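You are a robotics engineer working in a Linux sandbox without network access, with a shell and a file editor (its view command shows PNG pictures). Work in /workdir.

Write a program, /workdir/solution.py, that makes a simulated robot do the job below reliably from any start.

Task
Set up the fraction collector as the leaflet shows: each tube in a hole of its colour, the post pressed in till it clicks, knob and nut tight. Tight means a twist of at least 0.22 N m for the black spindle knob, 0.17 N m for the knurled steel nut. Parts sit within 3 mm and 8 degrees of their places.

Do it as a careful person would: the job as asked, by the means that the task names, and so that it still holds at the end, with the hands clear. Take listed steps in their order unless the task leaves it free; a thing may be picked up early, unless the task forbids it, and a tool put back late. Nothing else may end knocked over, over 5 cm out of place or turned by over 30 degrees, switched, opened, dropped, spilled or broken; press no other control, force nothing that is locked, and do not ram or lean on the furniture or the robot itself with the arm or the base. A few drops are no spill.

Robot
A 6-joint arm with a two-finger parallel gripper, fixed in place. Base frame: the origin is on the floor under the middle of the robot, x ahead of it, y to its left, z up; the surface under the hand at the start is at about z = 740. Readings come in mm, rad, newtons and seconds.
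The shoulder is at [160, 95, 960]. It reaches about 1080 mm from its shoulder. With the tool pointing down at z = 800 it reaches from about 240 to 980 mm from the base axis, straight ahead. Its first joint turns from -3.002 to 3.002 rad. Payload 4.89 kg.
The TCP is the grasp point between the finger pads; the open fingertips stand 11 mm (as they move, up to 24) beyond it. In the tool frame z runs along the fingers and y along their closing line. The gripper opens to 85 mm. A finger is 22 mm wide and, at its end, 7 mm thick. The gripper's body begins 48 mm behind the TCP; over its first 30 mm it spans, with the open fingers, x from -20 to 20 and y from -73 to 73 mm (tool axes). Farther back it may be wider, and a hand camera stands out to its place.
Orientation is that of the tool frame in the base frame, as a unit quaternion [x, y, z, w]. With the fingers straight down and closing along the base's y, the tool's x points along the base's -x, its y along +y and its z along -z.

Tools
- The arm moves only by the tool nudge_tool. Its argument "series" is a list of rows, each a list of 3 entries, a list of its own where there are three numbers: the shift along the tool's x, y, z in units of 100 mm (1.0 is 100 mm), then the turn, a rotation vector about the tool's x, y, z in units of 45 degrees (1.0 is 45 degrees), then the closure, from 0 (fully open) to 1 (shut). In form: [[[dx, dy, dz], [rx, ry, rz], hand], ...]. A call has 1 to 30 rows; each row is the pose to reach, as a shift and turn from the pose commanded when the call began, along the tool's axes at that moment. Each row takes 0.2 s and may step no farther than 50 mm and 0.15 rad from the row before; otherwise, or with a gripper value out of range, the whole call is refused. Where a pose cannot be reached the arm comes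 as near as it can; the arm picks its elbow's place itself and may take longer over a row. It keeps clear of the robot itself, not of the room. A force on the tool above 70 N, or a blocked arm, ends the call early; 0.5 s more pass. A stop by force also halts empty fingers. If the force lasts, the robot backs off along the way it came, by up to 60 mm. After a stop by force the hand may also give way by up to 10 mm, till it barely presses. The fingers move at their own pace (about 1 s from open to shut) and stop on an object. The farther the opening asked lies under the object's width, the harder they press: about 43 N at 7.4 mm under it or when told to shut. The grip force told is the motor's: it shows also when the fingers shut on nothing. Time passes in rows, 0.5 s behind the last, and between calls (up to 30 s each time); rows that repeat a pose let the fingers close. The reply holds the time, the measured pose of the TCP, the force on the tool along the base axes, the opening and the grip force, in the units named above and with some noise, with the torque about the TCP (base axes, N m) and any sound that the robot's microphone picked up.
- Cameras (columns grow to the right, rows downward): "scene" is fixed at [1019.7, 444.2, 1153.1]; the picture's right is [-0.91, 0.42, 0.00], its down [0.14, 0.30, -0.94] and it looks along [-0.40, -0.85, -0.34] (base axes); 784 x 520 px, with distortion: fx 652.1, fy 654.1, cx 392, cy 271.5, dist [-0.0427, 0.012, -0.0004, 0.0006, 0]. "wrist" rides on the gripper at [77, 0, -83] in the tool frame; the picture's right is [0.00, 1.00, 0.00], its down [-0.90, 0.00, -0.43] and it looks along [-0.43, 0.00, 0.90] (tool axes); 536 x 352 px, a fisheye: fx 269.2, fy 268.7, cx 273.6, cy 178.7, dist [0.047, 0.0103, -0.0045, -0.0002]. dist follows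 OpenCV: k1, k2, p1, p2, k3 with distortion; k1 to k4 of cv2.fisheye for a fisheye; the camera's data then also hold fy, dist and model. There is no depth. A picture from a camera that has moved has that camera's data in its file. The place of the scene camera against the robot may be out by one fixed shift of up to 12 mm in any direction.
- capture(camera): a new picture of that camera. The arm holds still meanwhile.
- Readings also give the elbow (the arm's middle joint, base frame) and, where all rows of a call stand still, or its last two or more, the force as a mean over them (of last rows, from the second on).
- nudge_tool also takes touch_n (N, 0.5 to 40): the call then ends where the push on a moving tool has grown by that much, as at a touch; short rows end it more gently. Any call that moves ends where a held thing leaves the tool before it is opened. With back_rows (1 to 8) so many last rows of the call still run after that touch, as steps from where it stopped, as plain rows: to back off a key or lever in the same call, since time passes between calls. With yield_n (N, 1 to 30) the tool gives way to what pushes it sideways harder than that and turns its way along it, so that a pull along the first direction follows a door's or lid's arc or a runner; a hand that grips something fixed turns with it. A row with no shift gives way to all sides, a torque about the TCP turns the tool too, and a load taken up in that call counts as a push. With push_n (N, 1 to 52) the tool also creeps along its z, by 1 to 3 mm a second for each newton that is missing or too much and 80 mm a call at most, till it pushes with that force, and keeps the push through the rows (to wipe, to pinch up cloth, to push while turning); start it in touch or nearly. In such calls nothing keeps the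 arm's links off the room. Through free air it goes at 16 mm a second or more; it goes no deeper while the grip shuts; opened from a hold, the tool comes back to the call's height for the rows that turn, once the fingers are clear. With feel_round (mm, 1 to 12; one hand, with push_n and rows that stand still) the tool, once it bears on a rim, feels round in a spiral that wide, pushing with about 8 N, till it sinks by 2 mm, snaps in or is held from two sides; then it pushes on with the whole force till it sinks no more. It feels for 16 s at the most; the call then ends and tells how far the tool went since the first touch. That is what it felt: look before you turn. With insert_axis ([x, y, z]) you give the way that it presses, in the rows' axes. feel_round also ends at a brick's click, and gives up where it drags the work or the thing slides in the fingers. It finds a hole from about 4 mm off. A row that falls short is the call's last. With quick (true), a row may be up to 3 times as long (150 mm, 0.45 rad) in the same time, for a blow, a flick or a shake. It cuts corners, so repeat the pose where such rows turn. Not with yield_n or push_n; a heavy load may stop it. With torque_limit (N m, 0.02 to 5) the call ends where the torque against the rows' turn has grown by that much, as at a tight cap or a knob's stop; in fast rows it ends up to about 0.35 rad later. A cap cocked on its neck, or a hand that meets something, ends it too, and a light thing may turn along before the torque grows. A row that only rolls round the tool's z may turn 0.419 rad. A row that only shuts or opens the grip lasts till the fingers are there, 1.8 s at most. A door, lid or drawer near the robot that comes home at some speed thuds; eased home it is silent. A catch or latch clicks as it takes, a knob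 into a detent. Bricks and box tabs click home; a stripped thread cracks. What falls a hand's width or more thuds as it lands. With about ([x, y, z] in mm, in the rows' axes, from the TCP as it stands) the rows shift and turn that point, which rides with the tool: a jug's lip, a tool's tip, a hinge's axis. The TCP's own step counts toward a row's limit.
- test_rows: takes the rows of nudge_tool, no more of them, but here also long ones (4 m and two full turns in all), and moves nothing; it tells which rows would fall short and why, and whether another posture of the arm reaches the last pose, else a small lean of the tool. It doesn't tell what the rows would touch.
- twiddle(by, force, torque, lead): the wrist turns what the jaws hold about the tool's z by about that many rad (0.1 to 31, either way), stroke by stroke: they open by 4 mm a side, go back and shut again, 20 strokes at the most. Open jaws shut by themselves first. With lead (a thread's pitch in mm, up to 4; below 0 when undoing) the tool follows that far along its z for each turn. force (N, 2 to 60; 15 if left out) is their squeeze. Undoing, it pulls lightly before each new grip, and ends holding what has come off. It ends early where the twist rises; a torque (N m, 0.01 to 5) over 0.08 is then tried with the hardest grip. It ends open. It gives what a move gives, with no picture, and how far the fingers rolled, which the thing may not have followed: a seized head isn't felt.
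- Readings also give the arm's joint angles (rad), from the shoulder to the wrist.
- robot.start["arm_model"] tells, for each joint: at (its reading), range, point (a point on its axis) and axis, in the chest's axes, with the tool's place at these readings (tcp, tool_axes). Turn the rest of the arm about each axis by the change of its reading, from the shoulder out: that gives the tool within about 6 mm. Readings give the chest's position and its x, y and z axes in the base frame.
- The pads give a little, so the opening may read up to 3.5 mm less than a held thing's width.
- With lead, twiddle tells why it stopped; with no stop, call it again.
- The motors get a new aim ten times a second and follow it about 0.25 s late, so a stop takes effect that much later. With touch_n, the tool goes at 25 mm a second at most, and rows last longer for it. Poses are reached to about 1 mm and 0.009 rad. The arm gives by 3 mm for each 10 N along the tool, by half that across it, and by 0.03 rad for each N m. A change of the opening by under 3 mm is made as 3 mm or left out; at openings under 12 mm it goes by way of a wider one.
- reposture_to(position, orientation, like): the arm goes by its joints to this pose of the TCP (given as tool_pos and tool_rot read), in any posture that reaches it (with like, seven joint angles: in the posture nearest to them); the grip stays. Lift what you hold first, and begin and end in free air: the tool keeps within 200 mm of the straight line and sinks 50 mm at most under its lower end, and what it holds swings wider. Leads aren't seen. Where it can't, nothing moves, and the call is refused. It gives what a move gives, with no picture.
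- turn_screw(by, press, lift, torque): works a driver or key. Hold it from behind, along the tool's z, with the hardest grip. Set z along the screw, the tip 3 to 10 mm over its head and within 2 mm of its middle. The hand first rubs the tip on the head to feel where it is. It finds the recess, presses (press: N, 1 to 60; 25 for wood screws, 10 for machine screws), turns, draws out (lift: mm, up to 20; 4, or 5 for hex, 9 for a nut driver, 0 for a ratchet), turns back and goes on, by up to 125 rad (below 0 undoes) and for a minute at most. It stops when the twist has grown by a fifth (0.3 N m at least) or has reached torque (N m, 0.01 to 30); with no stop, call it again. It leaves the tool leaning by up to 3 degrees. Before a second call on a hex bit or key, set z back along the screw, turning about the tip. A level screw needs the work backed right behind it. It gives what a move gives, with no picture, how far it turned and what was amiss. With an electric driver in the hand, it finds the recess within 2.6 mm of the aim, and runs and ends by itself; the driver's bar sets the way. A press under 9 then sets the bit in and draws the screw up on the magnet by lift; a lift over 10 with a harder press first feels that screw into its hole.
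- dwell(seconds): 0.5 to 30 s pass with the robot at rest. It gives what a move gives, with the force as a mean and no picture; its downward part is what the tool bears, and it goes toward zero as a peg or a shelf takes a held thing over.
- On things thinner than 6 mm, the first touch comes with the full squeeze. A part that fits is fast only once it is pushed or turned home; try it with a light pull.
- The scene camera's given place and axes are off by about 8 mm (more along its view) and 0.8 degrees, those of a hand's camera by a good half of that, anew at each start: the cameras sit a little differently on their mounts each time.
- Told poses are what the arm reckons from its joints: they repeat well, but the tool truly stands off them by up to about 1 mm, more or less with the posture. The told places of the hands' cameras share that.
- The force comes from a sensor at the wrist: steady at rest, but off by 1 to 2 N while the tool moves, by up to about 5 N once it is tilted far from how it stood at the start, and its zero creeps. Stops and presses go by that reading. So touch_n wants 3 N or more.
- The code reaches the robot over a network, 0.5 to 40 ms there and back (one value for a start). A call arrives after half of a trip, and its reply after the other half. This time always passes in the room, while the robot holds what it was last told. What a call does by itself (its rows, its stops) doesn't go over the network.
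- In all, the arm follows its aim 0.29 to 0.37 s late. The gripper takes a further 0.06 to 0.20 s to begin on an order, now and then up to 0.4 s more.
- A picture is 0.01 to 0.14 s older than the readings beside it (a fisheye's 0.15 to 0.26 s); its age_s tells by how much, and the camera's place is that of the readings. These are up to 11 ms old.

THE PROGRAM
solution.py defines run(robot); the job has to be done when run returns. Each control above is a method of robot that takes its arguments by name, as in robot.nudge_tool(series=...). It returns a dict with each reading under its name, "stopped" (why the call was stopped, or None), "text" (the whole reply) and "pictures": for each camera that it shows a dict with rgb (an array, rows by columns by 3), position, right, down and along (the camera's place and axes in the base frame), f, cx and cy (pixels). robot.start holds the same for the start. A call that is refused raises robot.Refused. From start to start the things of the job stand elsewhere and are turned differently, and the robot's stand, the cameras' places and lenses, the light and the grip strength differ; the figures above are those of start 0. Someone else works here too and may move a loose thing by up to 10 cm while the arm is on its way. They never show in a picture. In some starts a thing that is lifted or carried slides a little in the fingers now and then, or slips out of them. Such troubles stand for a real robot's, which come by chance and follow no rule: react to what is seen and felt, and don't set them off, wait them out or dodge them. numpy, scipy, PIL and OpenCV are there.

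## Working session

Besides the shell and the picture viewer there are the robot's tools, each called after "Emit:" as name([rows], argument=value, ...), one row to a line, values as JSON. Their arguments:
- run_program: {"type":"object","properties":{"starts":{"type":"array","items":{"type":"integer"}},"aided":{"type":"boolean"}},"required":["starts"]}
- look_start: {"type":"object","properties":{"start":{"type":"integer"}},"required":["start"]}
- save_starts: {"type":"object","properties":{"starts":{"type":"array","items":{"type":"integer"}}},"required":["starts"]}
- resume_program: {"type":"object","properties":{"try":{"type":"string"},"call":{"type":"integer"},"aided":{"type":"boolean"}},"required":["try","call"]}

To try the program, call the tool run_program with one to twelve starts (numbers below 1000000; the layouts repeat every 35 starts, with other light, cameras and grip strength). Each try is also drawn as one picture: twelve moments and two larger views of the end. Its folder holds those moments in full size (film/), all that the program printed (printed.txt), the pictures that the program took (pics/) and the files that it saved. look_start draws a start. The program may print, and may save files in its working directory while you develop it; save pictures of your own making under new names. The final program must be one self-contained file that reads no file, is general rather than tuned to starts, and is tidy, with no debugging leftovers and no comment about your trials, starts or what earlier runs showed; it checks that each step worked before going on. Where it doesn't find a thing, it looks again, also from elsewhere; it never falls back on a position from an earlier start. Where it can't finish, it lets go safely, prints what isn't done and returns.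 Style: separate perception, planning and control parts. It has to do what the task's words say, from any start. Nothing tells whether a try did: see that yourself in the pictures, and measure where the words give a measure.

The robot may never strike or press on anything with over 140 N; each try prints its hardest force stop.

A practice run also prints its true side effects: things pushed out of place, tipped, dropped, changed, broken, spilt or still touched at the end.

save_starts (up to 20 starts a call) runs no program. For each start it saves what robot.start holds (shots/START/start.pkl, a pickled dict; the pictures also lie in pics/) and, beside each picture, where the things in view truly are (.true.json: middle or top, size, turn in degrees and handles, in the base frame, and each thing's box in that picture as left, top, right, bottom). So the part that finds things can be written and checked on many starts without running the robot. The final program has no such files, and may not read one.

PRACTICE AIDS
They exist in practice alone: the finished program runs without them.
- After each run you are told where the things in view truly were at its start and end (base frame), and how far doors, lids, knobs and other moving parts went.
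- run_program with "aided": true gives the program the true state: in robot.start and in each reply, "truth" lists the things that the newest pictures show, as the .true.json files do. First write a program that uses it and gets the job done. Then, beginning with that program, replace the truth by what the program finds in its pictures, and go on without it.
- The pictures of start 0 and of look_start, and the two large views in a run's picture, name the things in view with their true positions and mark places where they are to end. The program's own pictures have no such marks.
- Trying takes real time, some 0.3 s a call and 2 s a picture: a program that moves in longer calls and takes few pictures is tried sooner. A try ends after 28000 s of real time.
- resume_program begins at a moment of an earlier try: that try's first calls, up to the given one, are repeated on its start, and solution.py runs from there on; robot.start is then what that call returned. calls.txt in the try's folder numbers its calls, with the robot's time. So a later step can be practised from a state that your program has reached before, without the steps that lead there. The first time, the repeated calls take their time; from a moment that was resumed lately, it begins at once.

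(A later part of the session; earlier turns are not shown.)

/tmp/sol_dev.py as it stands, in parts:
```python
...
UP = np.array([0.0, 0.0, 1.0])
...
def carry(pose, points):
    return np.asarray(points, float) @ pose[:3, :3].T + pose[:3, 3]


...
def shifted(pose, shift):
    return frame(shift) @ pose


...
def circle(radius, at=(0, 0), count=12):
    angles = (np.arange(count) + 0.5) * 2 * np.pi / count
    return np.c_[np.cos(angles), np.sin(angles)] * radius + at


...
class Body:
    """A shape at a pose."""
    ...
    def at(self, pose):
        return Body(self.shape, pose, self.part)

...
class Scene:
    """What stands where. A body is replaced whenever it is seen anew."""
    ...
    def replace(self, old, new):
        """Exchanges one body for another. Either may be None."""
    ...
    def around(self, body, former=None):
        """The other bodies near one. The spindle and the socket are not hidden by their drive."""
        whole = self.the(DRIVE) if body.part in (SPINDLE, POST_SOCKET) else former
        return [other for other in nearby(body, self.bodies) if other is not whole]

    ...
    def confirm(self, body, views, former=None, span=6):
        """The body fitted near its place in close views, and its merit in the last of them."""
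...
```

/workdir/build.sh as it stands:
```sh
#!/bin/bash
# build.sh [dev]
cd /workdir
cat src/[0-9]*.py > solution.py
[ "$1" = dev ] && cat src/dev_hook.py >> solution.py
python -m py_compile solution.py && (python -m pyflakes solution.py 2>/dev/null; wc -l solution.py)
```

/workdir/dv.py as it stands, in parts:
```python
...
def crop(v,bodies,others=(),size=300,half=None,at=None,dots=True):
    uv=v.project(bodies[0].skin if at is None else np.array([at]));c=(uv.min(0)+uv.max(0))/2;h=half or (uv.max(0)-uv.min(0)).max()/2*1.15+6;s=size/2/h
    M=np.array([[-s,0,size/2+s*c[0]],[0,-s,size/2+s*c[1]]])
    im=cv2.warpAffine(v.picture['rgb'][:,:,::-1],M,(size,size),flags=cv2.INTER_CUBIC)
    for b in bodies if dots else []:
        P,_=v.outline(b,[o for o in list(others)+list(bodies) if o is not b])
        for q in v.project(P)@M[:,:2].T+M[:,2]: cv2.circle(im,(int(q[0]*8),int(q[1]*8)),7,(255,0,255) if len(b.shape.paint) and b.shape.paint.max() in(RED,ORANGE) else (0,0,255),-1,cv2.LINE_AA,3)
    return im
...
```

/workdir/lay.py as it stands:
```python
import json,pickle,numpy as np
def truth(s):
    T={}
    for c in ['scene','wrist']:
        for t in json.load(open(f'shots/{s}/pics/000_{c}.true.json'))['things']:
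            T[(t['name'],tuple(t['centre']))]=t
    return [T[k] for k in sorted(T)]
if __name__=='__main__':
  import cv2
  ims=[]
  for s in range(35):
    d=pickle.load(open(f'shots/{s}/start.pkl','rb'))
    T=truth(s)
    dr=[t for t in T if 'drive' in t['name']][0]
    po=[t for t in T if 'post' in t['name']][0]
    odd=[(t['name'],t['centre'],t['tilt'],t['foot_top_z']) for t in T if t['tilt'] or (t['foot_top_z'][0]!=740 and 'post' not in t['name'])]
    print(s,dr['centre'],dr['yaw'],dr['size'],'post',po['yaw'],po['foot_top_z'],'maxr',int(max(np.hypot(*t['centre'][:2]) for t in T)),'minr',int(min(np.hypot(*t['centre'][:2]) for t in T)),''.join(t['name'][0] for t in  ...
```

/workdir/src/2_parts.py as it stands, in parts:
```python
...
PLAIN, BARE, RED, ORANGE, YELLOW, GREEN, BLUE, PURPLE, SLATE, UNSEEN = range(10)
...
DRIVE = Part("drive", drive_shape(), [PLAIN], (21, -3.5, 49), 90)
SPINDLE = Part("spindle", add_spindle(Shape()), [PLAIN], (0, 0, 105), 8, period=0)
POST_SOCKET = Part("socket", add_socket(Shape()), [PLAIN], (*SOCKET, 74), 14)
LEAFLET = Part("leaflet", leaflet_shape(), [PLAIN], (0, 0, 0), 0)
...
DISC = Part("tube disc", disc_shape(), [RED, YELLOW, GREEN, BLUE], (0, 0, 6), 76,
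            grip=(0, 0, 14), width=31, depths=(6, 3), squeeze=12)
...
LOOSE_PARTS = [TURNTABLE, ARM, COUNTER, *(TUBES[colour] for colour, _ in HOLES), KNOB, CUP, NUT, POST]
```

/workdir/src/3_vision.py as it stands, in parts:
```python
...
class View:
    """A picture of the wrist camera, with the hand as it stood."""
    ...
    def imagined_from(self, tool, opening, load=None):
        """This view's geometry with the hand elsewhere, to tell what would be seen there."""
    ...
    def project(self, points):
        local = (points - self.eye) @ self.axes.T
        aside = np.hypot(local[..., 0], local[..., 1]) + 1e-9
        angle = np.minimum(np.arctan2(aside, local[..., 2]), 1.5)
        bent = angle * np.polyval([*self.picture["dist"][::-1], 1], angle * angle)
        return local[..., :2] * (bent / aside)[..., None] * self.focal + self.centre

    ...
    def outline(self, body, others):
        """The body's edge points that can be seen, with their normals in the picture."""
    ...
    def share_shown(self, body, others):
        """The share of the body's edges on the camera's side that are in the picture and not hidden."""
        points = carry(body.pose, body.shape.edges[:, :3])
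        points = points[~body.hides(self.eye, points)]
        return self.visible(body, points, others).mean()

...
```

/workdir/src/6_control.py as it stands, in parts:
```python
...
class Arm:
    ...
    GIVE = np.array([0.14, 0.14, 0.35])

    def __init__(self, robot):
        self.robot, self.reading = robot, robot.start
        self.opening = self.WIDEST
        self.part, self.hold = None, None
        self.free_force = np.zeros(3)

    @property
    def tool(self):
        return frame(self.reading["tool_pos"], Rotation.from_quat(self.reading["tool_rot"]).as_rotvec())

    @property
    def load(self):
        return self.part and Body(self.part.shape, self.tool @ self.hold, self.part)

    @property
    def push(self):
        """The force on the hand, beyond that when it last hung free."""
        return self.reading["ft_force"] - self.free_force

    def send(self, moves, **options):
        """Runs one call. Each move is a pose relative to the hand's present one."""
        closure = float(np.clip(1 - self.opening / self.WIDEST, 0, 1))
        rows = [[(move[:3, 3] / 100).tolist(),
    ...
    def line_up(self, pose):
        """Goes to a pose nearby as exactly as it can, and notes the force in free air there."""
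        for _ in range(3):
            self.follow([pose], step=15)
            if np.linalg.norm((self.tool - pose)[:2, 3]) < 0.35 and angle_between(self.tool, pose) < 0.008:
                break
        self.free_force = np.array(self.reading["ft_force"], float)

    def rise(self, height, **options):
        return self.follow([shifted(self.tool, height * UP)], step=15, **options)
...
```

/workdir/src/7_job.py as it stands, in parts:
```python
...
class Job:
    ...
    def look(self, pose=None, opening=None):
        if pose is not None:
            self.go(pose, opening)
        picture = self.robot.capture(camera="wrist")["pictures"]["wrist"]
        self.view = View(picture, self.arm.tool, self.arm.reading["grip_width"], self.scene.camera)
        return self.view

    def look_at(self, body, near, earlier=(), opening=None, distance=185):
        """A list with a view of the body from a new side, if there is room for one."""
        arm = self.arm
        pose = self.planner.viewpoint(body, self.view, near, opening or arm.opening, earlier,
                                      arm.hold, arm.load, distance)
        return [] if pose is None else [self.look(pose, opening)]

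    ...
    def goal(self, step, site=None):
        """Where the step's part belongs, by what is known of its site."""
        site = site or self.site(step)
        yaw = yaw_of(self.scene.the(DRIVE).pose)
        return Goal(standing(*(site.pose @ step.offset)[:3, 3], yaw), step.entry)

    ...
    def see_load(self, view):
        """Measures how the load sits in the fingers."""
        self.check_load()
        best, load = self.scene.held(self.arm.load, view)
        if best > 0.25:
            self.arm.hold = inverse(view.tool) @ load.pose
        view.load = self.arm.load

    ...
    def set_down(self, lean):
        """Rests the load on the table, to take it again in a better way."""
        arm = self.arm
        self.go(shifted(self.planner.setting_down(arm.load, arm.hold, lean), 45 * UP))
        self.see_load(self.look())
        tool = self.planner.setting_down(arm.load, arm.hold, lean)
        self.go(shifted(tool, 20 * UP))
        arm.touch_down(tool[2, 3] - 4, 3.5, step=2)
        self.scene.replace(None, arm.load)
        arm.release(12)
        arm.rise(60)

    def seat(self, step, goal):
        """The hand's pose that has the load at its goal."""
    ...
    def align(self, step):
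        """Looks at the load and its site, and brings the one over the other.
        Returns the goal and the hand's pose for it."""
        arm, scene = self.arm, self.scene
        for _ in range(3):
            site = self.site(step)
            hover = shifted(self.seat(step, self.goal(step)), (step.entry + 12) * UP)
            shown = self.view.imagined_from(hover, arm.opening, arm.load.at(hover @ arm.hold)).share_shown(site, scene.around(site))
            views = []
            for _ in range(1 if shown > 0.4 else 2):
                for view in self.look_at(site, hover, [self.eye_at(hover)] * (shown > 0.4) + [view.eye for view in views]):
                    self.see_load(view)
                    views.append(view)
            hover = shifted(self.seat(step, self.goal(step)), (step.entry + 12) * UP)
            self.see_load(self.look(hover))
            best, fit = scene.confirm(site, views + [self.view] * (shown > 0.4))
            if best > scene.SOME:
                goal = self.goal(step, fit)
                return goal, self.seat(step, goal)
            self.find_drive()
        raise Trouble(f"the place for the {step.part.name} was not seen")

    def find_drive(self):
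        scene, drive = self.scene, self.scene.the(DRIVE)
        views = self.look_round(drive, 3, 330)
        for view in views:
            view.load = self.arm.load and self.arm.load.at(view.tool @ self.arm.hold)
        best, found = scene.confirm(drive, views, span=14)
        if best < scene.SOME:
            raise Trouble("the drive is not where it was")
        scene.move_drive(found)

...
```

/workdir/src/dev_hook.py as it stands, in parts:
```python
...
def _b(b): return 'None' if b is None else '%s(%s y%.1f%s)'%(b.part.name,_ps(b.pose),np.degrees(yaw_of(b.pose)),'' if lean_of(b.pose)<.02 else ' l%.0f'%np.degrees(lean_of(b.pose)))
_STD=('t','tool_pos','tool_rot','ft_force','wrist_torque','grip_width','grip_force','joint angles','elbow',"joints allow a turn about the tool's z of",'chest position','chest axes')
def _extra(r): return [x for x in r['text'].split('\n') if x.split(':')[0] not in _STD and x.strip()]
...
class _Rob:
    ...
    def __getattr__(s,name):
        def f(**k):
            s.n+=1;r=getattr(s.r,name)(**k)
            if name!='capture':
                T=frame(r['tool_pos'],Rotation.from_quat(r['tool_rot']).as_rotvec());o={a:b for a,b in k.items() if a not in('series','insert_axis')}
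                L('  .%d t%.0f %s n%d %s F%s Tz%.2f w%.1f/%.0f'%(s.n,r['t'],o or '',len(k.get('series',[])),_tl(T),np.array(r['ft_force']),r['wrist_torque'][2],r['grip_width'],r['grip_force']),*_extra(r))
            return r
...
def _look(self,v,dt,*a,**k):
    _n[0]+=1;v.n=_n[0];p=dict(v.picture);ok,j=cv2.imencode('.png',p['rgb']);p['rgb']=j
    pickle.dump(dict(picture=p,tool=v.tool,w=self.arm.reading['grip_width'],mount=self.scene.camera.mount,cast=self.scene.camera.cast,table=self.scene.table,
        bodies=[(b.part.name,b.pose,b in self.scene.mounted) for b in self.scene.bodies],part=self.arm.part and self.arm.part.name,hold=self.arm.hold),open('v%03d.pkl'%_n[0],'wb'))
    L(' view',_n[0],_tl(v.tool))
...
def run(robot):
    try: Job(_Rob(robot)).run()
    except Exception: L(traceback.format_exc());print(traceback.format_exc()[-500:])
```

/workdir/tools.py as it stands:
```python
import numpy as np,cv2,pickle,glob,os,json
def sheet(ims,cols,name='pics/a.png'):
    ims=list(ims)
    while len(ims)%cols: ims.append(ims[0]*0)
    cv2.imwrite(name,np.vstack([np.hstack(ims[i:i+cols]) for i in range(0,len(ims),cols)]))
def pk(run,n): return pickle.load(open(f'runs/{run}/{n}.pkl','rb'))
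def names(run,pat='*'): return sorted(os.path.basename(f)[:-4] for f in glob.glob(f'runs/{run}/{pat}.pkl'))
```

```bash
cd /workdir; python - <<'EOF'
p='/workdir/src/7_job.py';s=open(p).read()
old=s[s.index("            shown = self.view.imagined_from"):s.index("            if best > scene.SOME:\n                goal")]
new='''            above = self.view.imagined_from(hover, arm.opening, arm.load.at(hover @ arm.hold))
            clear = [above] if above.share_shown(site, scene.around(site)) > 0.4 else []
            views = []
            for _ in range(2 - len(clear)):
                views += self.look_at(site, hover, [view.eye for view in clear + views])
            hover = shifted(self.seat(step, self.goal(step)), (step.entry + 12) * UP)
            above = self.look(hover)
            best, fit = scene.confirm(site, views + [above] if clear or not views else views)
'''
s=s.replace(old,new)
s=s.replace('''        self.view = View(picture, self.arm.tool, self.arm.reading["grip_width"], self.scene.camera)
        return self.view''','''        self.view = View(picture, self.arm.tool, self.arm.reading["grip_width"], self.scene.camera)
        if self.arm.part:
            self.see_load(self.view)
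        return self.view''')
s=s.replace('''        self.see_load(self.look())
''','''        self.look()
''')
s=s.replace('''        for view in views:
            view.load = self.arm.load and self.arm.load.at(view.tool @ self.arm.hold)
''','')
open(p,'w').write(s)
p='/workdir/src/6_control.py';s=open(p).read()
s=s.replace('''    @property
    def push(self):
        """The force on the hand, beyond that when it last hung free."""
        return self.reading["ft_force"] - self.free_force
''','''    @property
    def force(self):
        return np.array(self.reading.get("mean force", self.reading["ft_force"]), float)

    @property
    def push(self):
        """The force on the hand, beyond that when it last hung free."""
        return self.force - self.free_force
''')
s=s.replace('''np.array(self.reading["ft_force"], float)

    def rise''','''self.force

    def rise''')
open(p,'w').write(s)
p='/workdir/src/dev_hook.py';s=open(p).read()
s=s.replace("_STD=('t',","_STD=('mean force','t',").replace("np.array(r['ft_force'])","np.array(r.get('mean force',r['ft_force']))")
s=s.replace("    _n[0]+=1;v.n=_n[0];","    _n[0]+=1;v.n=_n[0];")
s=s.replace("print(traceback.format_exc()[-500:])","print('CRASH',traceback.format_exc()[-100:])")
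open(p,'w').write(s)
EOF
./build.sh dev
```

```text
1771 solution.py
```

Emit:
run_program(starts=[0])

```text
start 0: the program ran to its end; ended at 777 s after 292 calls; force stops 0; side effects: none; picture: runs/015_start0/film.png
truly, at the start (base frame, mm): collector drive middle [655.0, -414.0, 802.0], turned -135.0 degrees; silver turntable middle [793.0, -239.0, 758.0], turned -138.0 degrees; black tube disc middle [396.0, -592.0, 750.0], turned -36.0 degrees; red collection tube middle [1013.0, -346.0, 775.0], turned -49.0 degrees; red collection tube middle [502.0, -272.0, 775.0], turned 9.0 degrees; green collection tube middle [1006.0, -200.0, 775.0], turned 166.0 degrees; green collection tube middle [492.0, -466.0, 775.0], turned 161.0 degrees; green collection tube middle [850.0, -426.0, 775.0], turned 140.0 degrees; yellow collection tube middle [604.0, -666.0, 775.0], turned 21.0 degrees; blue collection tube middle [863.0, -41.0, 775.0], turned -175.0 degrees; blue collection tube middle [561.0, -311.0, 775.0], turned 165.0 degrees; orange drip arm middle [391.0, -395.0, 746.0], turned 22.0 degrees; purple drop counter middle [750.0, -92.0, 752.0], turned -115.0 degrees; steel drip cup middle [639.0, 17.0, 765.0], turned -89.0 degrees; black spindle knob middle [789.0, -475.0, 751.0], turned -127.0 degrees; square post middle [909.0, -180.0, 802.0], turned -135.0 degrees
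truly, at the end (base frame, mm): collector drive middle [655.0, -414.0, 802.0], turned -135.0 degrees; silver turntable middle [672.0, -403.0, 814.0], turned -153.0 degrees; black tube disc middle [672.0, -403.0, 842.0], turned -135.0 degrees; red collection tube middle [672.0, -461.0, 835.0], turned 59.0 degrees; red collection tube middle [490.0, -320.0, 775.0], turned 8.0 degrees; green collection tube middle [1006.0, -200.0, 775.0], turned 166.0 degrees; green collection tube middle [492.0, -466.0, 775.0], turned 161.0 degrees; green collection tube middle [850.0, -426.0, 775.0], turned 140.0 degrees; yellow collection tube middle [631.0, -362.0, 835.0], turned 40.0 degrees; blue collection tube middle [614.0, -403.0, 835.0], turned 123.0 degrees; blue collection tube middle [630.0, -444.0, 835.0], turned 158.0 degrees; orange drip arm middle [391.0, -395.0, 746.0], turned 22.0 degrees; purple drop counter middle [750.0, -92.0, 752.0], turned -115.0 degrees; steel drip cup middle [639.0, 17.0, 765.0], turned -89.0 degrees; black spindle knob middle [672.0, -403.0, 863.0], turned 33.0 degrees; square post middle [909.0, -180.0, 802.0], turned -135.0 degrees
Trying again: the red tube is not seen in its place.
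Trying again: the red tube did not go in.
Trying again: the red tube sat badly in the fingers.
Trying again: the arm did not get where it should.
Trying again: the red tube sat badly in the fingers.
Stopped: the red tube could not be fitted.
Not done: red tube, red tube, green tube, green tube, green tube, post, drip arm, nut, drop counter, drip cup
```

```bash
cd /workdir; sed -n '/== STEP turntable/,/== STEP blue/p' runs/015_start0/log.txt | cut -c1-230 | grep -v "^ view" | sed 's/ Tz-\?0.0[0-9]//'
```

```text
== STEP turntable call 31
 grasp turntable(793.1,-239.6,1.2 y0.0) 793.1,-239.6,40.7 h-18 t0.0 o44 None slack 14.0 0.3s
  .32 t92  n30 781.1,-433.0,180.9 h-32 t2.5 F[-0.6  0.  -0.4] w43.6/0
  .33 t94  n7 809.4,-398.7,98.3 h-18 t0.1 F[-0.2 -0.2 -0.2] w43.6/0
  .35 t98  n13 792.9,-239.6,75.7 h-18 t-0.0 F[-0.  -0.5 -0.6] w43.6/0
 confirm [16, 17] 0.69 turntable(793.5,-238.5,-0.2 y0.0) d [ 0.4  1.1 -1.4]
  .37 t99  n3 793.4,-238.8,75.9 h-18 t-0.0 F[-0.3 -0.4 -0.2] w43.6/0
  .38 t102 {'touch_n': 5} n12 793.3,-239.1,39.3 h-18 t-0.1 F[-0.5 -0.1 -0.3] w43.6/0
  .39 t104  n3 793.3,-239.1,39.4 h-18 t-0.1 F[-0.6 -0.1  0.1] w32.0/43
  .40 t106  n6 793.3,-239.2,88.5 h-18 t-0.1 F[-0.5  0.1 -2.7] w32.0/43
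  .41 t110  n16 664.4,-540.8,163.3 h-33 t-0.1 F[ 0.2 -0.3 -3. ] w32.0/42
 held 0.63 d [ 0.2  0.8 -0.6] a0.1
  .43 t113  n11 790.1,-346.8,164.1 h-33 t0.3 F[ 0.1  0.1 -3.2] w32.0/43
 held 0.75 d [-0.5  0.2 -0.3] a0.1
  .45 t115  n8 671.4,-403.7,176.1 h-34 t-0.5 F[-0.1 -0.3 -3. ] w32.0/43
 held 0.73 d [ 0.  -0.1  0.1] a0.2
 confirm [18, 19] 0.58 spindle(672.0,-402.8,-0.4 y-135.2) d [-0.3  0.2 -0.5]
 insert seat 671.4,-403.6,94.4 h-33 t-0.5
  .47 t117  n3 671.3,-403.6,167.4 h-34 t-0.5 F[-0.7 -0.6 -2.7] w32.0/43
  .48 t122 {'touch_n': 4} n28 671.8,-403.6,109.5 h-34 t-0.4 F[-0.5 -0.3 -3.3] w32.0/43 stopped in row 22: the force on the tool changed by as much as was asked; the commanded pose now lies on the row's line, as far along as
  .49 t123  n3 671.8,-403.6,109.5 h-34 t-0.5 F[-0.6 -0.3 -3.2] w32.0/42
  .50 t134 {'push_n': 9, 'feel_round': 3} n5 671.9,-403.4,95.0 h-33 t-0.4 F[0.6 0.  4. ] w32.0/43 the tool went since the first touch: [0.1, -0.1, -0.2] stopped in row 5: it sank and bears again, or is held from two sides;
  .51 t135  n3 671.9,-403.4,95.1 h-33 t-0.4 F[-0.3  0.2 -2.6] w32.0/43
  .52 t136 {'touch_n': 4} n4 671.9,-403.4,95.0 h-33 t-0.4 F[-0.7  0.3 -2.8] w32.0/43 stopped in row 3: the force on the tool changed by as much as was asked; the commanded pose now lies on the row's line, as far along as t
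  .53 t138  n3 671.9,-403.5,95.2 h-33 t-0.4 F[-0.3  0.5 -2.7] w32.0/43
  .54 t139  n3 671.9,-403.5,95.2 h-33 t-0.4 F[-0.2  0.2 -0.4] w38.4/0
  .55 t141  n5 671.7,-403.6,130.6 h-33 t-0.4 F[-0.5 -0.3 -0.3] w38.4/0
 confirm [21] 0.57 turntable(672.3,-402.9,56.1 y-135.2) d [ 0.3 -0.2  0.4]
== STEP tube disc call 56
 grasp tube disc(395.9,-592.1,-0.1 y-35.6) 395.9,-592.1,31.4 h-60 t0.0 o44 None slack 10.8 0.2s
  .57 t145  n15 525.5,-596.7,64.9 h-61 t0.0 F[-0.3 -0.3 -0.8] w44.5/0
  .59 t148  n14 396.3,-591.8,60.8 h-61 t-0.1 F[-0.2 -0.6 -0.2] w44.5/0
 confirm [22, 23] 0.82 tube disc(396.0,-592.0,-0.1 y-35.6) d [0.1 0.  0. ]
  .61 t150  n3 396.3,-591.8,60.8 h-61 t0.0 F[-0.2 -0.5  0.4] w44.5/0
  .62 t151  n3 396.0,-592.8,61.9 h-61 t0.0 F[-0.5 -0.3 -0.3] w44.5/0
  .63 t152  n3 396.5,-591.7,61.9 h-61 t0.0 F[-0.3 -0.4 -0.2] w44.5/0
  .64 t155 {'touch_n': 5} n10 396.3,-591.7,31.0 h-61 t0.0 F[-0.1 -1.2 -0.2] w44.5/0
  .65 t156  n3 396.3,-591.6,31.2 h-60 t-0.0 F[ 0.1 -1.1  0.4] w31.6/43
  .66 t158  n6 396.2,-591.5,81.1 h-60 t-0.0 F[-0.3 -0.2 -1.7] w31.6/43
  .67 t164  n21 619.6,-425.7,228.8 h-154 t17.9 F[ 0.6 -0.5 -0.6] w31.6/43
 held 0.88 d [-0.1 -0.4 -0.5] a0.3
  .69 t167  n10 617.7,-522.5,163.0 h-173 t-0.0 F[-0.1 -0.7 -1.4] w31.6/43
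 held 0.90 d [0.5 0.1 0.2] a0.1
  .71 t169  n8 672.4,-403.1,168.4 h-160 t-0.3 F[-0.2 -0.8 -1.5] w31.6/43
 held 0.89 d [-0.1 -0.1 -0.1] a0.1
 confirm [24, 25] 0.37 spindle(671.8,-403.3,-0.0 y-135.2) d [-0.5 -0.3 -0.1]
 insert seat 671.8,-403.7,122.8 h-160 t-0.1
  .73 t171  n3 672.0,-403.8,159.4 h-160 t0.0 F[-0.  -0.8 -1.5] w31.6/42
  .74 t174 {'touch_n': 4} n16 671.9,-403.9,141.1 h-160 t0.0 F[ 0.3 -0.3 -1.8] w31.6/43 stopped in row 9: the force on the tool changed by as much as was asked; the commanded pose now lies on the row's line, as far along as
  .75 t175  n3 671.9,-404.0,141.1 h-160 t0.0 F[ 0.1  0.3 -1.2] w31.6/43
  .76 t183 {'push_n': 9, 'feel_round': 3} n5 672.2,-403.0,123.7 h-160 t-0.1 F[0.4 2.2 4.5] w31.6/43 the tool went since the first touch: [-0.3, 0.5, 0.1] stopped in row 5: it sank and bears again, or is held from two sides
  .77 t184  n3 672.2,-403.0,123.7 h-160 t-0.1 F[ 0.8 -1.1  0.3] w31.6/42
  .78 t185 {'touch_n': 4} n4 672.2,-403.0,123.7 h-160 t-0.2 F[ 0.6 -0.7  0.3] w31.6/43 stopped in row 3: the force on the tool changed by as much as was asked; the commanded pose now lies on the row's line, as far along as 
  .79 t186  n3 672.2,-403.0,123.7 h-160 t-0.2 F[ 0.3 -0.7  0.3] w31.6/43
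  .80 t188  n3 672.2,-403.0,123.7 h-160 t-0.2 F[ 0.1 -0.6  0.1] w38.0/0
  .81 t189  n4 672.0,-403.0,153.2 h-160 t-0.2 F[ 0.1 -0.2 -0.5] w38.0/0
 confirm [27] 0.87 tube disc(672.1,-402.8,92.4 y-135.5) d [0.3 0.5 0.5]
== STEP knob call 82
 grasp knob(788.7,-475.6,0.2 y0.0) 788.7,-475.6,30.4 h-18 t0.0 o48 None slack 4.7 1.1s
  .83 t196  n27 883.9,-353.8,109.2 h-13 t-0.1 F[ 0.2 -0.7 -0.8] w48.0/0
  .85 t200  n13 789.2,-476.0,60.0 h-18 t-0.1 F[ 0.3 -0.5 -0.3] w48.0/0
 confirm [28, 29] 0.61 knob(789.2,-474.3,0.8 y0.0) d [0.5 1.3 0.5]
 confirm [28, 29] 0.37 knob(788.8,-474.8,22.8 y180.0 l180) d [0.1 0.8 0.6]
  .87 t201  n3 789.0,-474.5,60.2 h-18 t-0.1 F[ 0.3 -0.6 -0.4] w48.0/0
  .88 t204 {'touch_n': 5} n10 789.7,-474.6,31.5 h-18 t-0.1 F[-0.8 -0.2  0.4] w48.0/0
  .89 t206  n3 789.7,-474.6,30.6 h-18 t-0.1 F[-0.7 -0.5  0.3] w35.2/42
  .90 t207  n6 789.3,-474.5,80.5 h-18 t-0.1 F[-0.4 -0.4 -1.2] w35.2/42
  .91 t210  n10 662.3,-539.5,156.9 h-33 t0.1 F[-0.2 -0.5 -0.3] w35.2/42
 held 0.71 d [-0.4  1.3  0.7] a0.0
  .93 t213  n8 671.9,-404.0,168.0 h-33 t-0.1 F[ 0.1  0.1 -1. ] w35.2/42
 held 0.66 d [-0.2 -0.1  0.3] a0.0
 confirm [30, 31] 0.77 tube disc(671.9,-402.4,92.2 y-135.3) d [-0.2  0.3 -0.3]
 insert seat 671.2,-403.3,143.0 h-33 t-0.1
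  .95 t214  n3 671.4,-402.6,160.3 h-33 t-0.1 F[-0.2 -0.4 -0.7] w35.2/41
  .96 t216  n3 671.2,-403.6,160.2 h-33 t-0.1 F[-0.1  0.  -0.6] w35.2/41
  .97 t217 {'touch_n': 4} n9 672.4,-404.1,149.8 h-34 t0.3 F[ 3.8 -1.9  0.1] w35.2/42 stopped in row 6: the force on the tool changed by as much as was asked; the commanded pose now lies on the row's line, as far along as t
  .98 t218  n3 672.3,-404.1,149.8 h-34 t0.4 F[ 4.3 -0.3  0.3] w35.2/41
  .99 t220  n3 672.3,-404.1,149.8 h-34 t0.3 F[ 4.5 -0.   0.3] w35.2/42
  .100 t221  n3 672.4,-404.1,149.8 h-34 t0.3 F[ 0.4 -0.5 -2.5] w35.2/41
  .101 t290 {'by': 25, 'force': 25, 'torque': 0.3, 'lead': 1.25} n0 672.0,-403.4,148.8 h166 t0.2 F[-0.2 -0.4 -0.7] w52.0/0 fingers rolled: 18.5 strokes: 7
  .102 t356 {'by': 25, 'force': 25, 'torque': 0.3, 'lead': 1.25} n0 672.1,-403.3,147.1 h167 t-0.2 F[-0.4 -0.4 -0.2] w52.0/0 fingers rolled: 15.708 strokes: 6
  .103 t404 {'by': 25, 'force': 25, 'torque': 0.3, 'lead': 1.25} n0 671.7,-403.4,146.6 h-41 t0.9 F[-0.2 -0.1 -0.5] w52.0/0 fingers rolled: 6.702 strokes: 5 stopped: the twist at the wrist rose to the torque asked for
  .104 t406  n3 671.7,-403.4,146.6 h-41 t0.9 F[-0.1  0.  -0.1] w34.8/42
  .105 t407  n3 671.7,-403.4,146.6 h-41 t0.9 F[-0.7 -0.4 -0.1] Tz0.18 w34.8/43
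  .106 t409  n3 671.7,-403.4,146.5 h-41 t0.9 F[-0.4 -0.2 -0.6] Tz0.16 w34.8/43
  .107 t410  n3 671.7,-403.3,146.5 h-41 t0.9 F[-0.9 -0.2 -0.2] Tz0.18 w34.8/43
  .108 t411  n3 671.6,-403.3,146.4 h-42 t0.9 F[-0.8 -0.1 -1. ] Tz0.15 w34.8/42
  .109 t412  n3 671.6,-403.3,146.4 h-42 t0.9 F[-0.1 -0.3 -0.7] Tz0.14 w34.8/43
  .110 t413  n3 671.6,-403.3,146.3 h-43 t0.9 F[-0.2 -0.8 -0.6] Tz0.33 w34.8/42
  .111 t415  n3 671.6,-403.3,146.3 h-44 t0.9 F[-0.  -0.7 -0.2] w42.0/0
  .112 t416  n4 671.5,-403.0,176.2 h-44 t0.9 F[-0.2 -0.7 -0.6] w42.0/0
 confirm [32] 0.76 knob(671.7,-402.2,113.9 y-135.2) d [-0.2  0.3  1.8]
== STEP yellow tube call 113
 grasp yellow tube(603.8,-667.0,-0.5 y0.0) 603.8,-667.0,71.7 h-51 t0.0 o35 None slack 12.7 0.4s
  .114 t421  n17 542.7,-779.9,139.5 h-51 t18.0 F[-0.4 -0.  -0.6] w34.8/0
  .116 t424  n10 603.2,-666.3,110.0 h-51 t0.1 F[ 0.  -0.5 -0.8] w34.8/0
 confirm [33, 34] 0.77 yellow tube(603.4,-666.2,0.3 y-0.0) d [-0.4  0.9  0.8]
  .118 t425  n3 603.1,-666.4,110.1 h-51 t-0.1 F[ 0.1 -0.2 -0.5] w34.8/0
  .119 t426  n3 603.1,-666.4,110.1 h-51 t-0.1 F[ 0.1 -0.2 -0.5] w34.8/0
  .120 t428  n3 604.1,-666.1,109.9 h-51 t0.1 F[ 0.1 -0.3 -0.3] w34.8/0
  .121 t431 {'touch_n': 5} n12 604.5,-666.0,73.4 h-51 t0.1 F[ 0.3 -0.7 -0.3] w34.8/0
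  .122 t432  n3 604.4,-666.0,73.5 h-51 t0.1 F[ 0.3 -0.6 -0.2] w21.6/33
  .123 t434  n6 604.2,-665.6,123.0 h-51 t0.1 F[ 0.1 -0.1 -0.5] w21.6/33
  .124 t438  n18 790.2,-347.5,156.4 h-33 t0.1 F[ 0.3 -0.2 -0.4] w21.6/33
 held 0.61 d [ 0.4  1.1 -0.6] a0.1
  .126 t441  n10 630.4,-363.1,185.0 h-32 t0.1 F[ 0.1 -0.3 -0.1] w21.6/33
 held 0.62 d [ 0.5 -0.  -0.4] a0.1
 confirm [35, 36] 0.71 tube disc(672.1,-402.6,92.2 y-135.4) d [-0.1  0.2 -0.2]
 insert seat 631.6,-363.1,132.5 h-32 t0.3
  .128 t443  n3 632.0,-362.7,175.5 h-32 t0.5 F[ 0.5  0.  -0.5] w21.6/33
  .129 t444  n3 631.8,-363.6,175.4 h-33 t0.1 F[ 0.  -0.1 -0.6] w21.6/33
  .130 t446  n3 632.3,-362.6,175.5 h-32 t-0.1 F[ 0.  -0.3 -0.7] w21.6/33
  .131 t447 {'touch_n': 4} n18 631.9,-362.6,167.7 h-32 t-0.1 F[-0.1 -0.3 -0.3] w21.6/33 stopped in row 5: the force on the tool changed by as much as was asked; the commanded pose now lies on the row's line, as far along a
  .132 t448  n3 632.0,-362.7,167.9 h-32 t-0.1 F[-0.  -0.2 -0.2] w21.6/33
  .133 t452 {'push_n': 9, 'feel_round': 3} n5 631.8,-362.4,133.2 h-32 t0.0 F[-0.9  0.5  2.8] w21.6/33 the tool went since the first touch: [-0.1, -0.1, -34.3] stopped in row 5: it sank and bears again, or is held from two 
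  .134 t453  n3 631.8,-362.4,133.2 h-32 t0.1 F[-0.1 -0.2  0.2] w21.6/33
  .135 t454 {'touch_n': 4} n4 631.7,-362.4,133.2 h-32 t0.1 F[ 0.1 -0.1  0.1] w21.6/33 stopped in row 3: the force on the tool changed by as much as was asked; the commanded pose now lies on the row's line, as far along as 
  .136 t455  n3 631.7,-362.4,133.2 h-32 t0.1 F[-0.  -0.3  0.1] w21.6/33
  .137 t457  n3 631.8,-362.4,133.2 h-32 t0.1 F[ 0.  -0.3 -0.1] w28.3/0
  .138 t459  n5 631.5,-362.3,171.8 h-32 t0.1 F[ 0.  -0.2 -0.7] w28.3/0
 confirm [37] 0.74 yellow tube(631.6,-361.4,60.1 y-135.2) d [ 0.3 -0.1 -0.2]
== STEP blue tube call 139
```

```bash
cd /workdir; cat > lg.sh <<'EOF'
#!/bin/bash
# lg.sh run from to  (line regex)
sed -n "/$2/,/$3/p" runs/$1/log.txt | sed -E "s/ Tz-?0.0[0-9]//; s/: the force on the tool changed.*/ TOUCH/; s/the tool went since the first touch/went/; s/stopped in row [0-9]+: it sank and bears.*/SANK/; s/\{'touch_n': ([0-9.]+)\}/T\1/; s/\{'push_n': ([0-9.]+), 'feel_round': [0-9.]+\}/FEEL/; s/\{'by.*\}/TW/; s/ +/ /g; s/ t[0-9]+ / /" | cut -c1-${W:-200}
EOF
chmod +x lg.sh; ./lg.sh 015_start0 "STEP red" "XXX" | head -120
```

```text
== STEP red tube call 185
 grasp red tube(1013.3,-346.4,-0.8 y-0.0) 1007.9,-344.5,69.9 h-20 t28.0 o35 None slack 7.4 0.3s
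 .186 n18 1061.5,-216.4,176.0 h-20 t34.1 F[-1.4 -1.1 -1.5] Tz0.15 w34.5/0
 view 48 1061.5,-216.4,176.0 h-20 t34.1
 .188 n9 1008.4,-344.7,112.0 h-20 t28.3 F[-1.4 -0.8 -1.2] w34.5/0
 view 49 1008.4,-344.7,112.0 h-20 t28.3
 confirm [48, 49] 0.82 red tube(1013.8,-346.2,0.4 y-0.0) d [0.5 0.2 1.2]
 .190 n3 1008.9,-343.9,112.2 h-20 t27.8 F[-1.6 -0.5 -1. ] w34.5/0
 .191 n3 1007.8,-344.2,112.1 h-20 t27.7 F[-0.6 -0.7 -1. ] w34.5/0
 .192 n3 1008.7,-344.7,113.0 h-20 t28.1 F[-1.3 -1.2 -1.4] Tz0.14 w34.5/0
 .193 T5 n13 1009.1,-344.0,71.2 h-20 t28.1 F[-1. -0.6 -0.5] w34.5/0
 .194 n3 1009.1,-344.0,71.1 h-20 t28.2 F[-1.2 -1.1 -0.5] Tz0.11 w22.0/33
 .195 n6 1009.0,-344.0,120.9 h-20 t28.2 F[-1. -0.6 -1.9] w22.0/33
 .196 n26 712.4,-376.4,235.6 h-154 t34.1 F[ 1.3 -0.7 0.8] Tz-0.15 w22.0/33
 held 0.59 d [16.1 -0.4 -6.4] a18.2
 view 50 712.4,-376.4,235.6 h-154 t34.1
 .198 n30 675.4,-457.1,236.1 h35 t44.4 F[-1.7 -2. -3.7] Tz0.11 w22.0/34
 .199 n9 666.7,-470.3,184.3 h68 t46.1 F[-0.8 -3.5 -4. ] w22.0/34
 held 0.57 d [-3.9 0.3 3.2] a4.0
 view 51 666.7,-470.3,184.3 h68 t46.1
 confirm [50, 51] 0.77 tube disc(672.0,-402.6,92.0 y-135.4) d [-0.1 0.2 -0.5]
 insert seat 667.2,-470.8,133.1 h68 t42.3
 .201 n3 667.7,-471.0,175.9 h68 t42.6 F[-1.1 -3. -3.8] w22.0/33
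 .202 n3 666.6,-470.8,175.8 h68 t42.6 F[-1.1 -2.6 -3. ] w22.0/33
 .203 n3 667.6,-471.1,175.8 h68 t42.2 F[-0.9 -2.5 -3.3] w22.0/34
 .204 T4 n18 667.9,-471.8,165.2 h68 t42.0 F[-1.3 -2.9 -2.9] w22.0/33 stopped in row 6 TOUCH
 .205 n3 668.0,-471.7,165.2 h68 t42.2 F[-1.3 -2.9 -3.1] w22.0/34
 .206 FEEL n5 667.6,-474.2,129.4 h70 t44.1 F[-2.3 -3. 3.3] w22.0/33 went: [0.1, -2.6, -35.6] SANK
 .207 n3 667.6,-474.2,129.4 h70 t44.0 F[-0.7 -3.2 -2. ] w22.0/33
 .208 T4 n3 667.5,-474.2,129.4 h70 t44.0 F[-0.9 -3.3 -2.2] w22.0/33
 .209 n3 667.5,-474.2,129.5 h70 t44.0 F[-1. -3.3 -2.6] w28.9/0
 .210 n5 667.7,-474.3,172.5 h70 t44.0 F[-1.2 -2.6 -3.6] w28.9/0
 view 52 667.7,-474.3,172.5 h70 t44.0
 confirm [52] 0.46 red tube(671.2,-464.9,60.0 y-135.2) d [-0.4 -4.3 0.1]
!! TROUBLE the red tube is not seen in its place
 grasp red tube(502.0,-272.0,-0.0 y0.0) 502.0,-272.0,72.2 h-32 t0.0 o35 None slack 11.6 0.4s
 .212 n22 498.1,-408.2,121.0 h-32 t0.3 F[ 0.2 -0. -0.4] w34.8/0
 view 53 498.1,-408.2,121.0 h-32 t0.3
 .214 n10 501.4,-272.2,111.1 h-32 t-0.1 F[ 0.1 -0.5 -0.8] w34.8/0
 view 54 501.4,-272.2,111.1 h-32 t-0.1
 confirm [53, 54] 0.80 red tube(502.0,-271.3,-0.2 y-0.0) d [ 0. 0.7 -0.2]
 .216 n3 502.1,-271.4,111.1 h-32 t-0.1 F[ 0.3 -0.4 -0.7] w34.8/0
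 .217 T5 n12 502.2,-271.6,71.7 h-32 t-0.1 F[-0.3 0.1 -0. ] w34.8/0
 .218 n3 502.2,-271.6,71.8 h-32 t-0.1 F[-0.4 0.2 0.1] w21.6/33
 .219 n6 502.1,-271.3,121.5 h-32 t-0.1 F[-0. -0.3 -0.9] w21.6/33
 .220 n16 821.8,-372.3,193.1 h-53 t0.2 F[ 0.3 -0.2 -0.6] w21.6/33
 held 0.69 d [ 0.4 1. -0.4] a0.0
 view 55 821.8,-372.3,193.1 h-53 t0.2
 .222 n10 671.9,-461.5,194.9 h-37 t0.5 F[ 1.2 3.6 23.8] w21.2/34
 .223 n4 671.8,-462.5,181.1 h-37 t-0.1 F[ 0.4 1.9 23. ] w21.2/28
 held 0.55 d [-15.6 -0.6 -11.9] a3.7
 view 56 671.8,-462.5,181.1 h-37 t-0.1
 confirm [55, 56] 0.55 tube disc(671.8,-402.8,91.8 y-135.4) d [-0.3 -0. -0.6]
 insert seat 662.4,-454.4,120.5 h-37 t-3.8
 .225 n4 661.8,-454.4,163.7 h-37 t-4.0 F[-0.1 -1. 20.2] w21.2/27
 .226 n3 661.7,-454.7,163.6 h-37 t-3.8 F[-1.9 0.8 21.6] w21.2/28
 .227 n3 662.4,-454.6,163.6 h-37 t-4.0 F[-1.7 -0.2 21.5] w21.2/27
 .228 T4 n18 663.0,-454.0,162.7 h-37 t-4.1 F[ 0.8 -0.5 -0.5] w21.2/28 stopped in row 3 TOUCH
 .229 n3 663.4,-453.0,162.9 h-37 t-4.1 F[ 0.5 -0.6 -0.4] w21.2/28
 .230 n3 663.8,-453.4,162.0 h-37 t-4.0 F[-1.3 1. 13.1] w21.2/28
 .231 n3 663.9,-453.5,162.0 h-37 t-4.1 F[-2.5 2. 19.1] w21.2/28
 .232 n3 663.3,-453.3,161.9 h-37 t-3.8 F[-1.4 1.4 19.5] w21.2/28
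 .233 T4 n17 663.5,-453.3,162.2 h-37 t-4.1 F[ 0.1 -0.3 2.7] w21.2/27 stopped in row 2 TOUCH
 .234 n3 663.5,-453.3,162.1 h-37 t-4.1 F[ 0.3 -0.4 2.5] w21.2/28
 .235 n3 663.7,-453.6,162.0 h-37 t-4.0 F[-0.6 0.6 13.8] w21.2/27
 .236 n3 664.1,-453.0,162.0 h-37 t-3.9 F[-2.2 1. 19.3] w21.2/27
 .237 T4 n17 663.7,-453.3,162.1 h-37 t-4.2 F[ 0.2 -0.2 2.6] w21.2/28 stopped in row 3 TOUCH
 .238 n3 663.6,-453.2,162.0 h-37 t-4.1 F[-0.2 0. 3.2] w21.2/27
 .239 FEEL n5 664.8,-451.5,162.2 h-36 t-4.2 F[-0.9 0.1 7.4] w21.2/28 went: [1.4, 1.2, 0.2]
 .240 n3 664.9,-452.0,162.2 h-36 t-4.2 F[-2. -0.3 8.9] w21.2/27
 .241 n3 664.7,-452.2,162.2 h-37 t-4.1 F[-2.9 -0.5 16.4] w21.2/28
 .242 n3 664.8,-452.2,162.2 h-37 t-4.0 F[-3.4 0.2 20.3] w21.2/28
 .243 T4 n17 664.7,-452.3,162.3 h-37 t-4.0 F[-0.3 -0.8 2.9] w21.2/28 stopped in row 3 TOUCH
 .244 n3 665.1,-451.7,162.3 h-37 t-4.1 F[-0.7 -0.8 3.2] w21.2/28
 .245 FEEL n5 666.3,-452.6,162.2 h-35 t-4.5 F[-1.1 0. 7.2] w21.2/27 went: [1.4, -0.7, -0.1]
 .246 n3 666.2,-452.8,162.2 h-35 t-4.4 F[-1.6 0.2 8. ] w21.2/28
 .247 n3 666.3,-453.2,162.1 h-36 t-4.4 F[-1.8 0.9 16.6] w21.2/27
 .248 n3 666.3,-453.0,162.1 h-36 t-4.4 F[-2.6 0.8 18.7] w21.2/28
 .249 n3 666.4,-452.9,162.1 h-36 t-4.5 F[-3. 1. 20.6] w21.2/28
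 .250 T4 n17 666.4,-452.8,162.2 h-36 t-4.4 F[-0.4 -0.5 3.9] w21.2/28 stopped in row 3 TOUCH
 .251 n3 666.2,-452.9,162.2 h-36 t-4.5 F[-0.3 -0.6 3.7] w21.2/27
 .252 FEEL n5 668.3,-452.6,162.4 h-37 t-4.6 F[-0.9 -0.1 7.3] w21.2/28 went: [2.2, 0.2, 0.2]
 .253 n3 668.7,-453.0,162.5 h-37 t-4.6 F[-2.1 0.5 7.4] w21.2/28
 .254 n3 668.3,-453.8,162.7 h-36 t-4.5 F[-2. 1. 16.4] w21.2/28
 .255 n3 668.5,-453.5,162.6 h-36 t-4.4 F[-2.9 0.9 20.2] w21.2/28
 .256 n3 668.4,-453.4,162.8 h-36 t-4.5 F[-0.3 -0.1 3.8] w21.2/28
!! TROUBLE the red tube did not go in
 .257 n10 822.8,-371.1,191.6 h-53 t0.3 F[ 0.4 -1. -0.6] w21.2/28
 held 0.36 d [ -8.9 -0.3 -14.3] a11.2
 view 57 822.8,-371.1,191.6 h-53 t0.3
 set_down 0.0
 .259 n13 654.3,-157.2,95.1 h-15 t-15.1 F[ 0.9 -1.2 -0.9] w21.2/28
 held 0.59 d [22.4 0.8 -3.5] a11.6
 view 58 654.3,-157.2,95.1 h-15 t-15.1
 .261 n5 658.3,-153.1,61.5 h-14 t-3.2 F[ 0.6 -0.8 -0.9] w21.2/28
 .262 T3.5 n14 658.9,-153.3,38.2 h-14 t-3.2 F[ 0.6 -0.4 0.2] w21.2/27
 .263 n3 659.0,-153.3,38.2 h-14 t-3.2 F[ 0.6 -0.3 0.4] w33.5/0
 .264 n6 658.4,-153.0,98.4 h-14 t-3.2 F[ 0.5 -0.4 -0.8] w33.5/0
!! TROUBLE the red tube sat badly in the fingers
 grasp red tube(658.3,-152.4,-3.8 y17.5) 658.2,-152.2,68.4 h-14 t0.0 o35 None slack 11.6 0.3s
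 .265 n11 751.3,-61.6,117.9 h-14 t-0.0 F[ 0.7 -0.8 -0.9] w33.5/0
 view 59 751.3,-61.6,117.9 h-14 t-0.0
 .267 n11 658.5,-152.7,107.3 h-14 t-0.0 F[ 0.5 -0.6 -0.4] w33.5/0
 view 60 658.5,-152.7,107.3 h-14 t-0.0
 confirm [59, 60] 0.80 red tube(660.6,-153.3,-0.7 y17.5) d [ 2.2 -0.9 3.2]
 .269 n3 660.4,-152.8,106.5 h-14 t-0.2 F[ 0.5 -0.7 -0.4] w33.5/0
 .270 T5 n11 660.3,-152.5,71.7 h-14 t-0.2 F[ 0.7 -1.1 -0.3] w33.5/0
 .271 n3 660.3,-152.5,71.7 h-14 t-0.2 F[ 0.7 -1.1 -0.3] w21.2/33
 .272 n6 660.5,-152.7,121.3 h-14 t-0.2 F[ 0.3 -0.4 -0.9] w21.2/33
 .273 n13 821.5,-372.0,193.5 h-53 t0.2 F[ 0.8 -1.3 -0.9] w21.2/33
 held 0.65 d [ 1. 0.8 -0.2] a0.1
 view 61 821.5,-372.0,193.5 h-53 t0.2
 .275 n10 671.8,-462.7,201.0 h-37 t0.1 F[-2.1 0.6 30.6] w21.2/33
 .276 n4 671.8,-461.0,177.3 h-37 t-0.2 F[ 0.5 -0.2 22.8] w21.2/32
 .277 n4 672.0,-461.3,177.4 h-37 t-0.5 F[ 1. -0.2 8.6] w21.2/33
!! TROUBLE the arm did not get where it should
 .278 n10 821.9,-371.2,187.2 h-53 t-0.4 F[ 0.7 -0.7 -0.9] w21.2/33
 .279 n4 822.4,-372.8,192.3 h-53 t0.1 F[ 0.3 -0.4 -0.9] w21.2/32
 held 0.36 d [-11.3 -0.4 -12. ] a0.8
 view 62 822.4,-372.8,192.3 h-53 t0.1
```

```bash
cd /workdir; cat >> dv.py <<'EOF'
PARTS={p.name:p for p in [DRIVE,SPINDLE,POST_SOCKET,LEAFLET,DISC,*LOOSE_PARTS]}
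def rundir(r): return sorted(glob.glob(f'/workdir/runs/{r}*'))[0]
def lv(run,n,sc=None):
    d=pickle.load(open(f'{rundir(run)}/v{n:03d}.pkl','rb'));p=d['picture'];p['rgb']=cv2.imdecode(p['rgb'],1)
    if sc is None:
        sc=Scene();sc.camera.mount=d['mount'];sc.camera.cast=d['cast'];sc.table=d['table']
        for nm,pose,m in d['bodies']:
            b=Body(PARTS[nm].shape,pose,PARTS[nm]);sc.bodies.append(b)
            if m: sc.mounted.append(b)
    v=View(p,d['tool'],d['w'],sc.camera);v.n=n
    v.held=Body(PARTS[d['part']].shape,d['tool']@d['hold'],PARTS[d['part']]) if d['part'] else None
    return v,sc
def full(v,bodies=(),s=1):
    im=cv2.resize(v.picture['rgb'][::-1,::-1,::-1],None,fx=s,fy=s,interpolation=cv2.INTER_CUBIC)
    for b in bodies:
        P,_=v.outline(b,[o for o in bodies if o is not b])
        for q in (v.size-.5-v.project(P))*s-.5: cv2.circle(im,(int(q[0]*8),int(q[1]*8)),5,(0,255,255) if b.part and RED in b.part.colours else (0,0,255),-1,cv2.LINE_AA,3)
    return im
EOF
cat > sv.py <<'EOF'
# sv.py run n n n : held crops with and without overlay
from dv import *
ims=[]
for n in map(int,sys.argv[2:]):
    v,sc=lv(sys.argv[1],n)
    if v.held: ims+=[crop(v,[v.held],size=250,dots=False),crop(v,[v.held],size=250)]
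    else:
        at=carry(v.tool,(0,0,50));ims+=[crop(v,sc.bodies,size=250,half=90,at=at,dots=False),crop(v,sc.bodies,size=250,half=90,at=at)]
sheet(ims,4)
EOF
python sv.py 015 50 51 52 35
```

```text
(no output)
```

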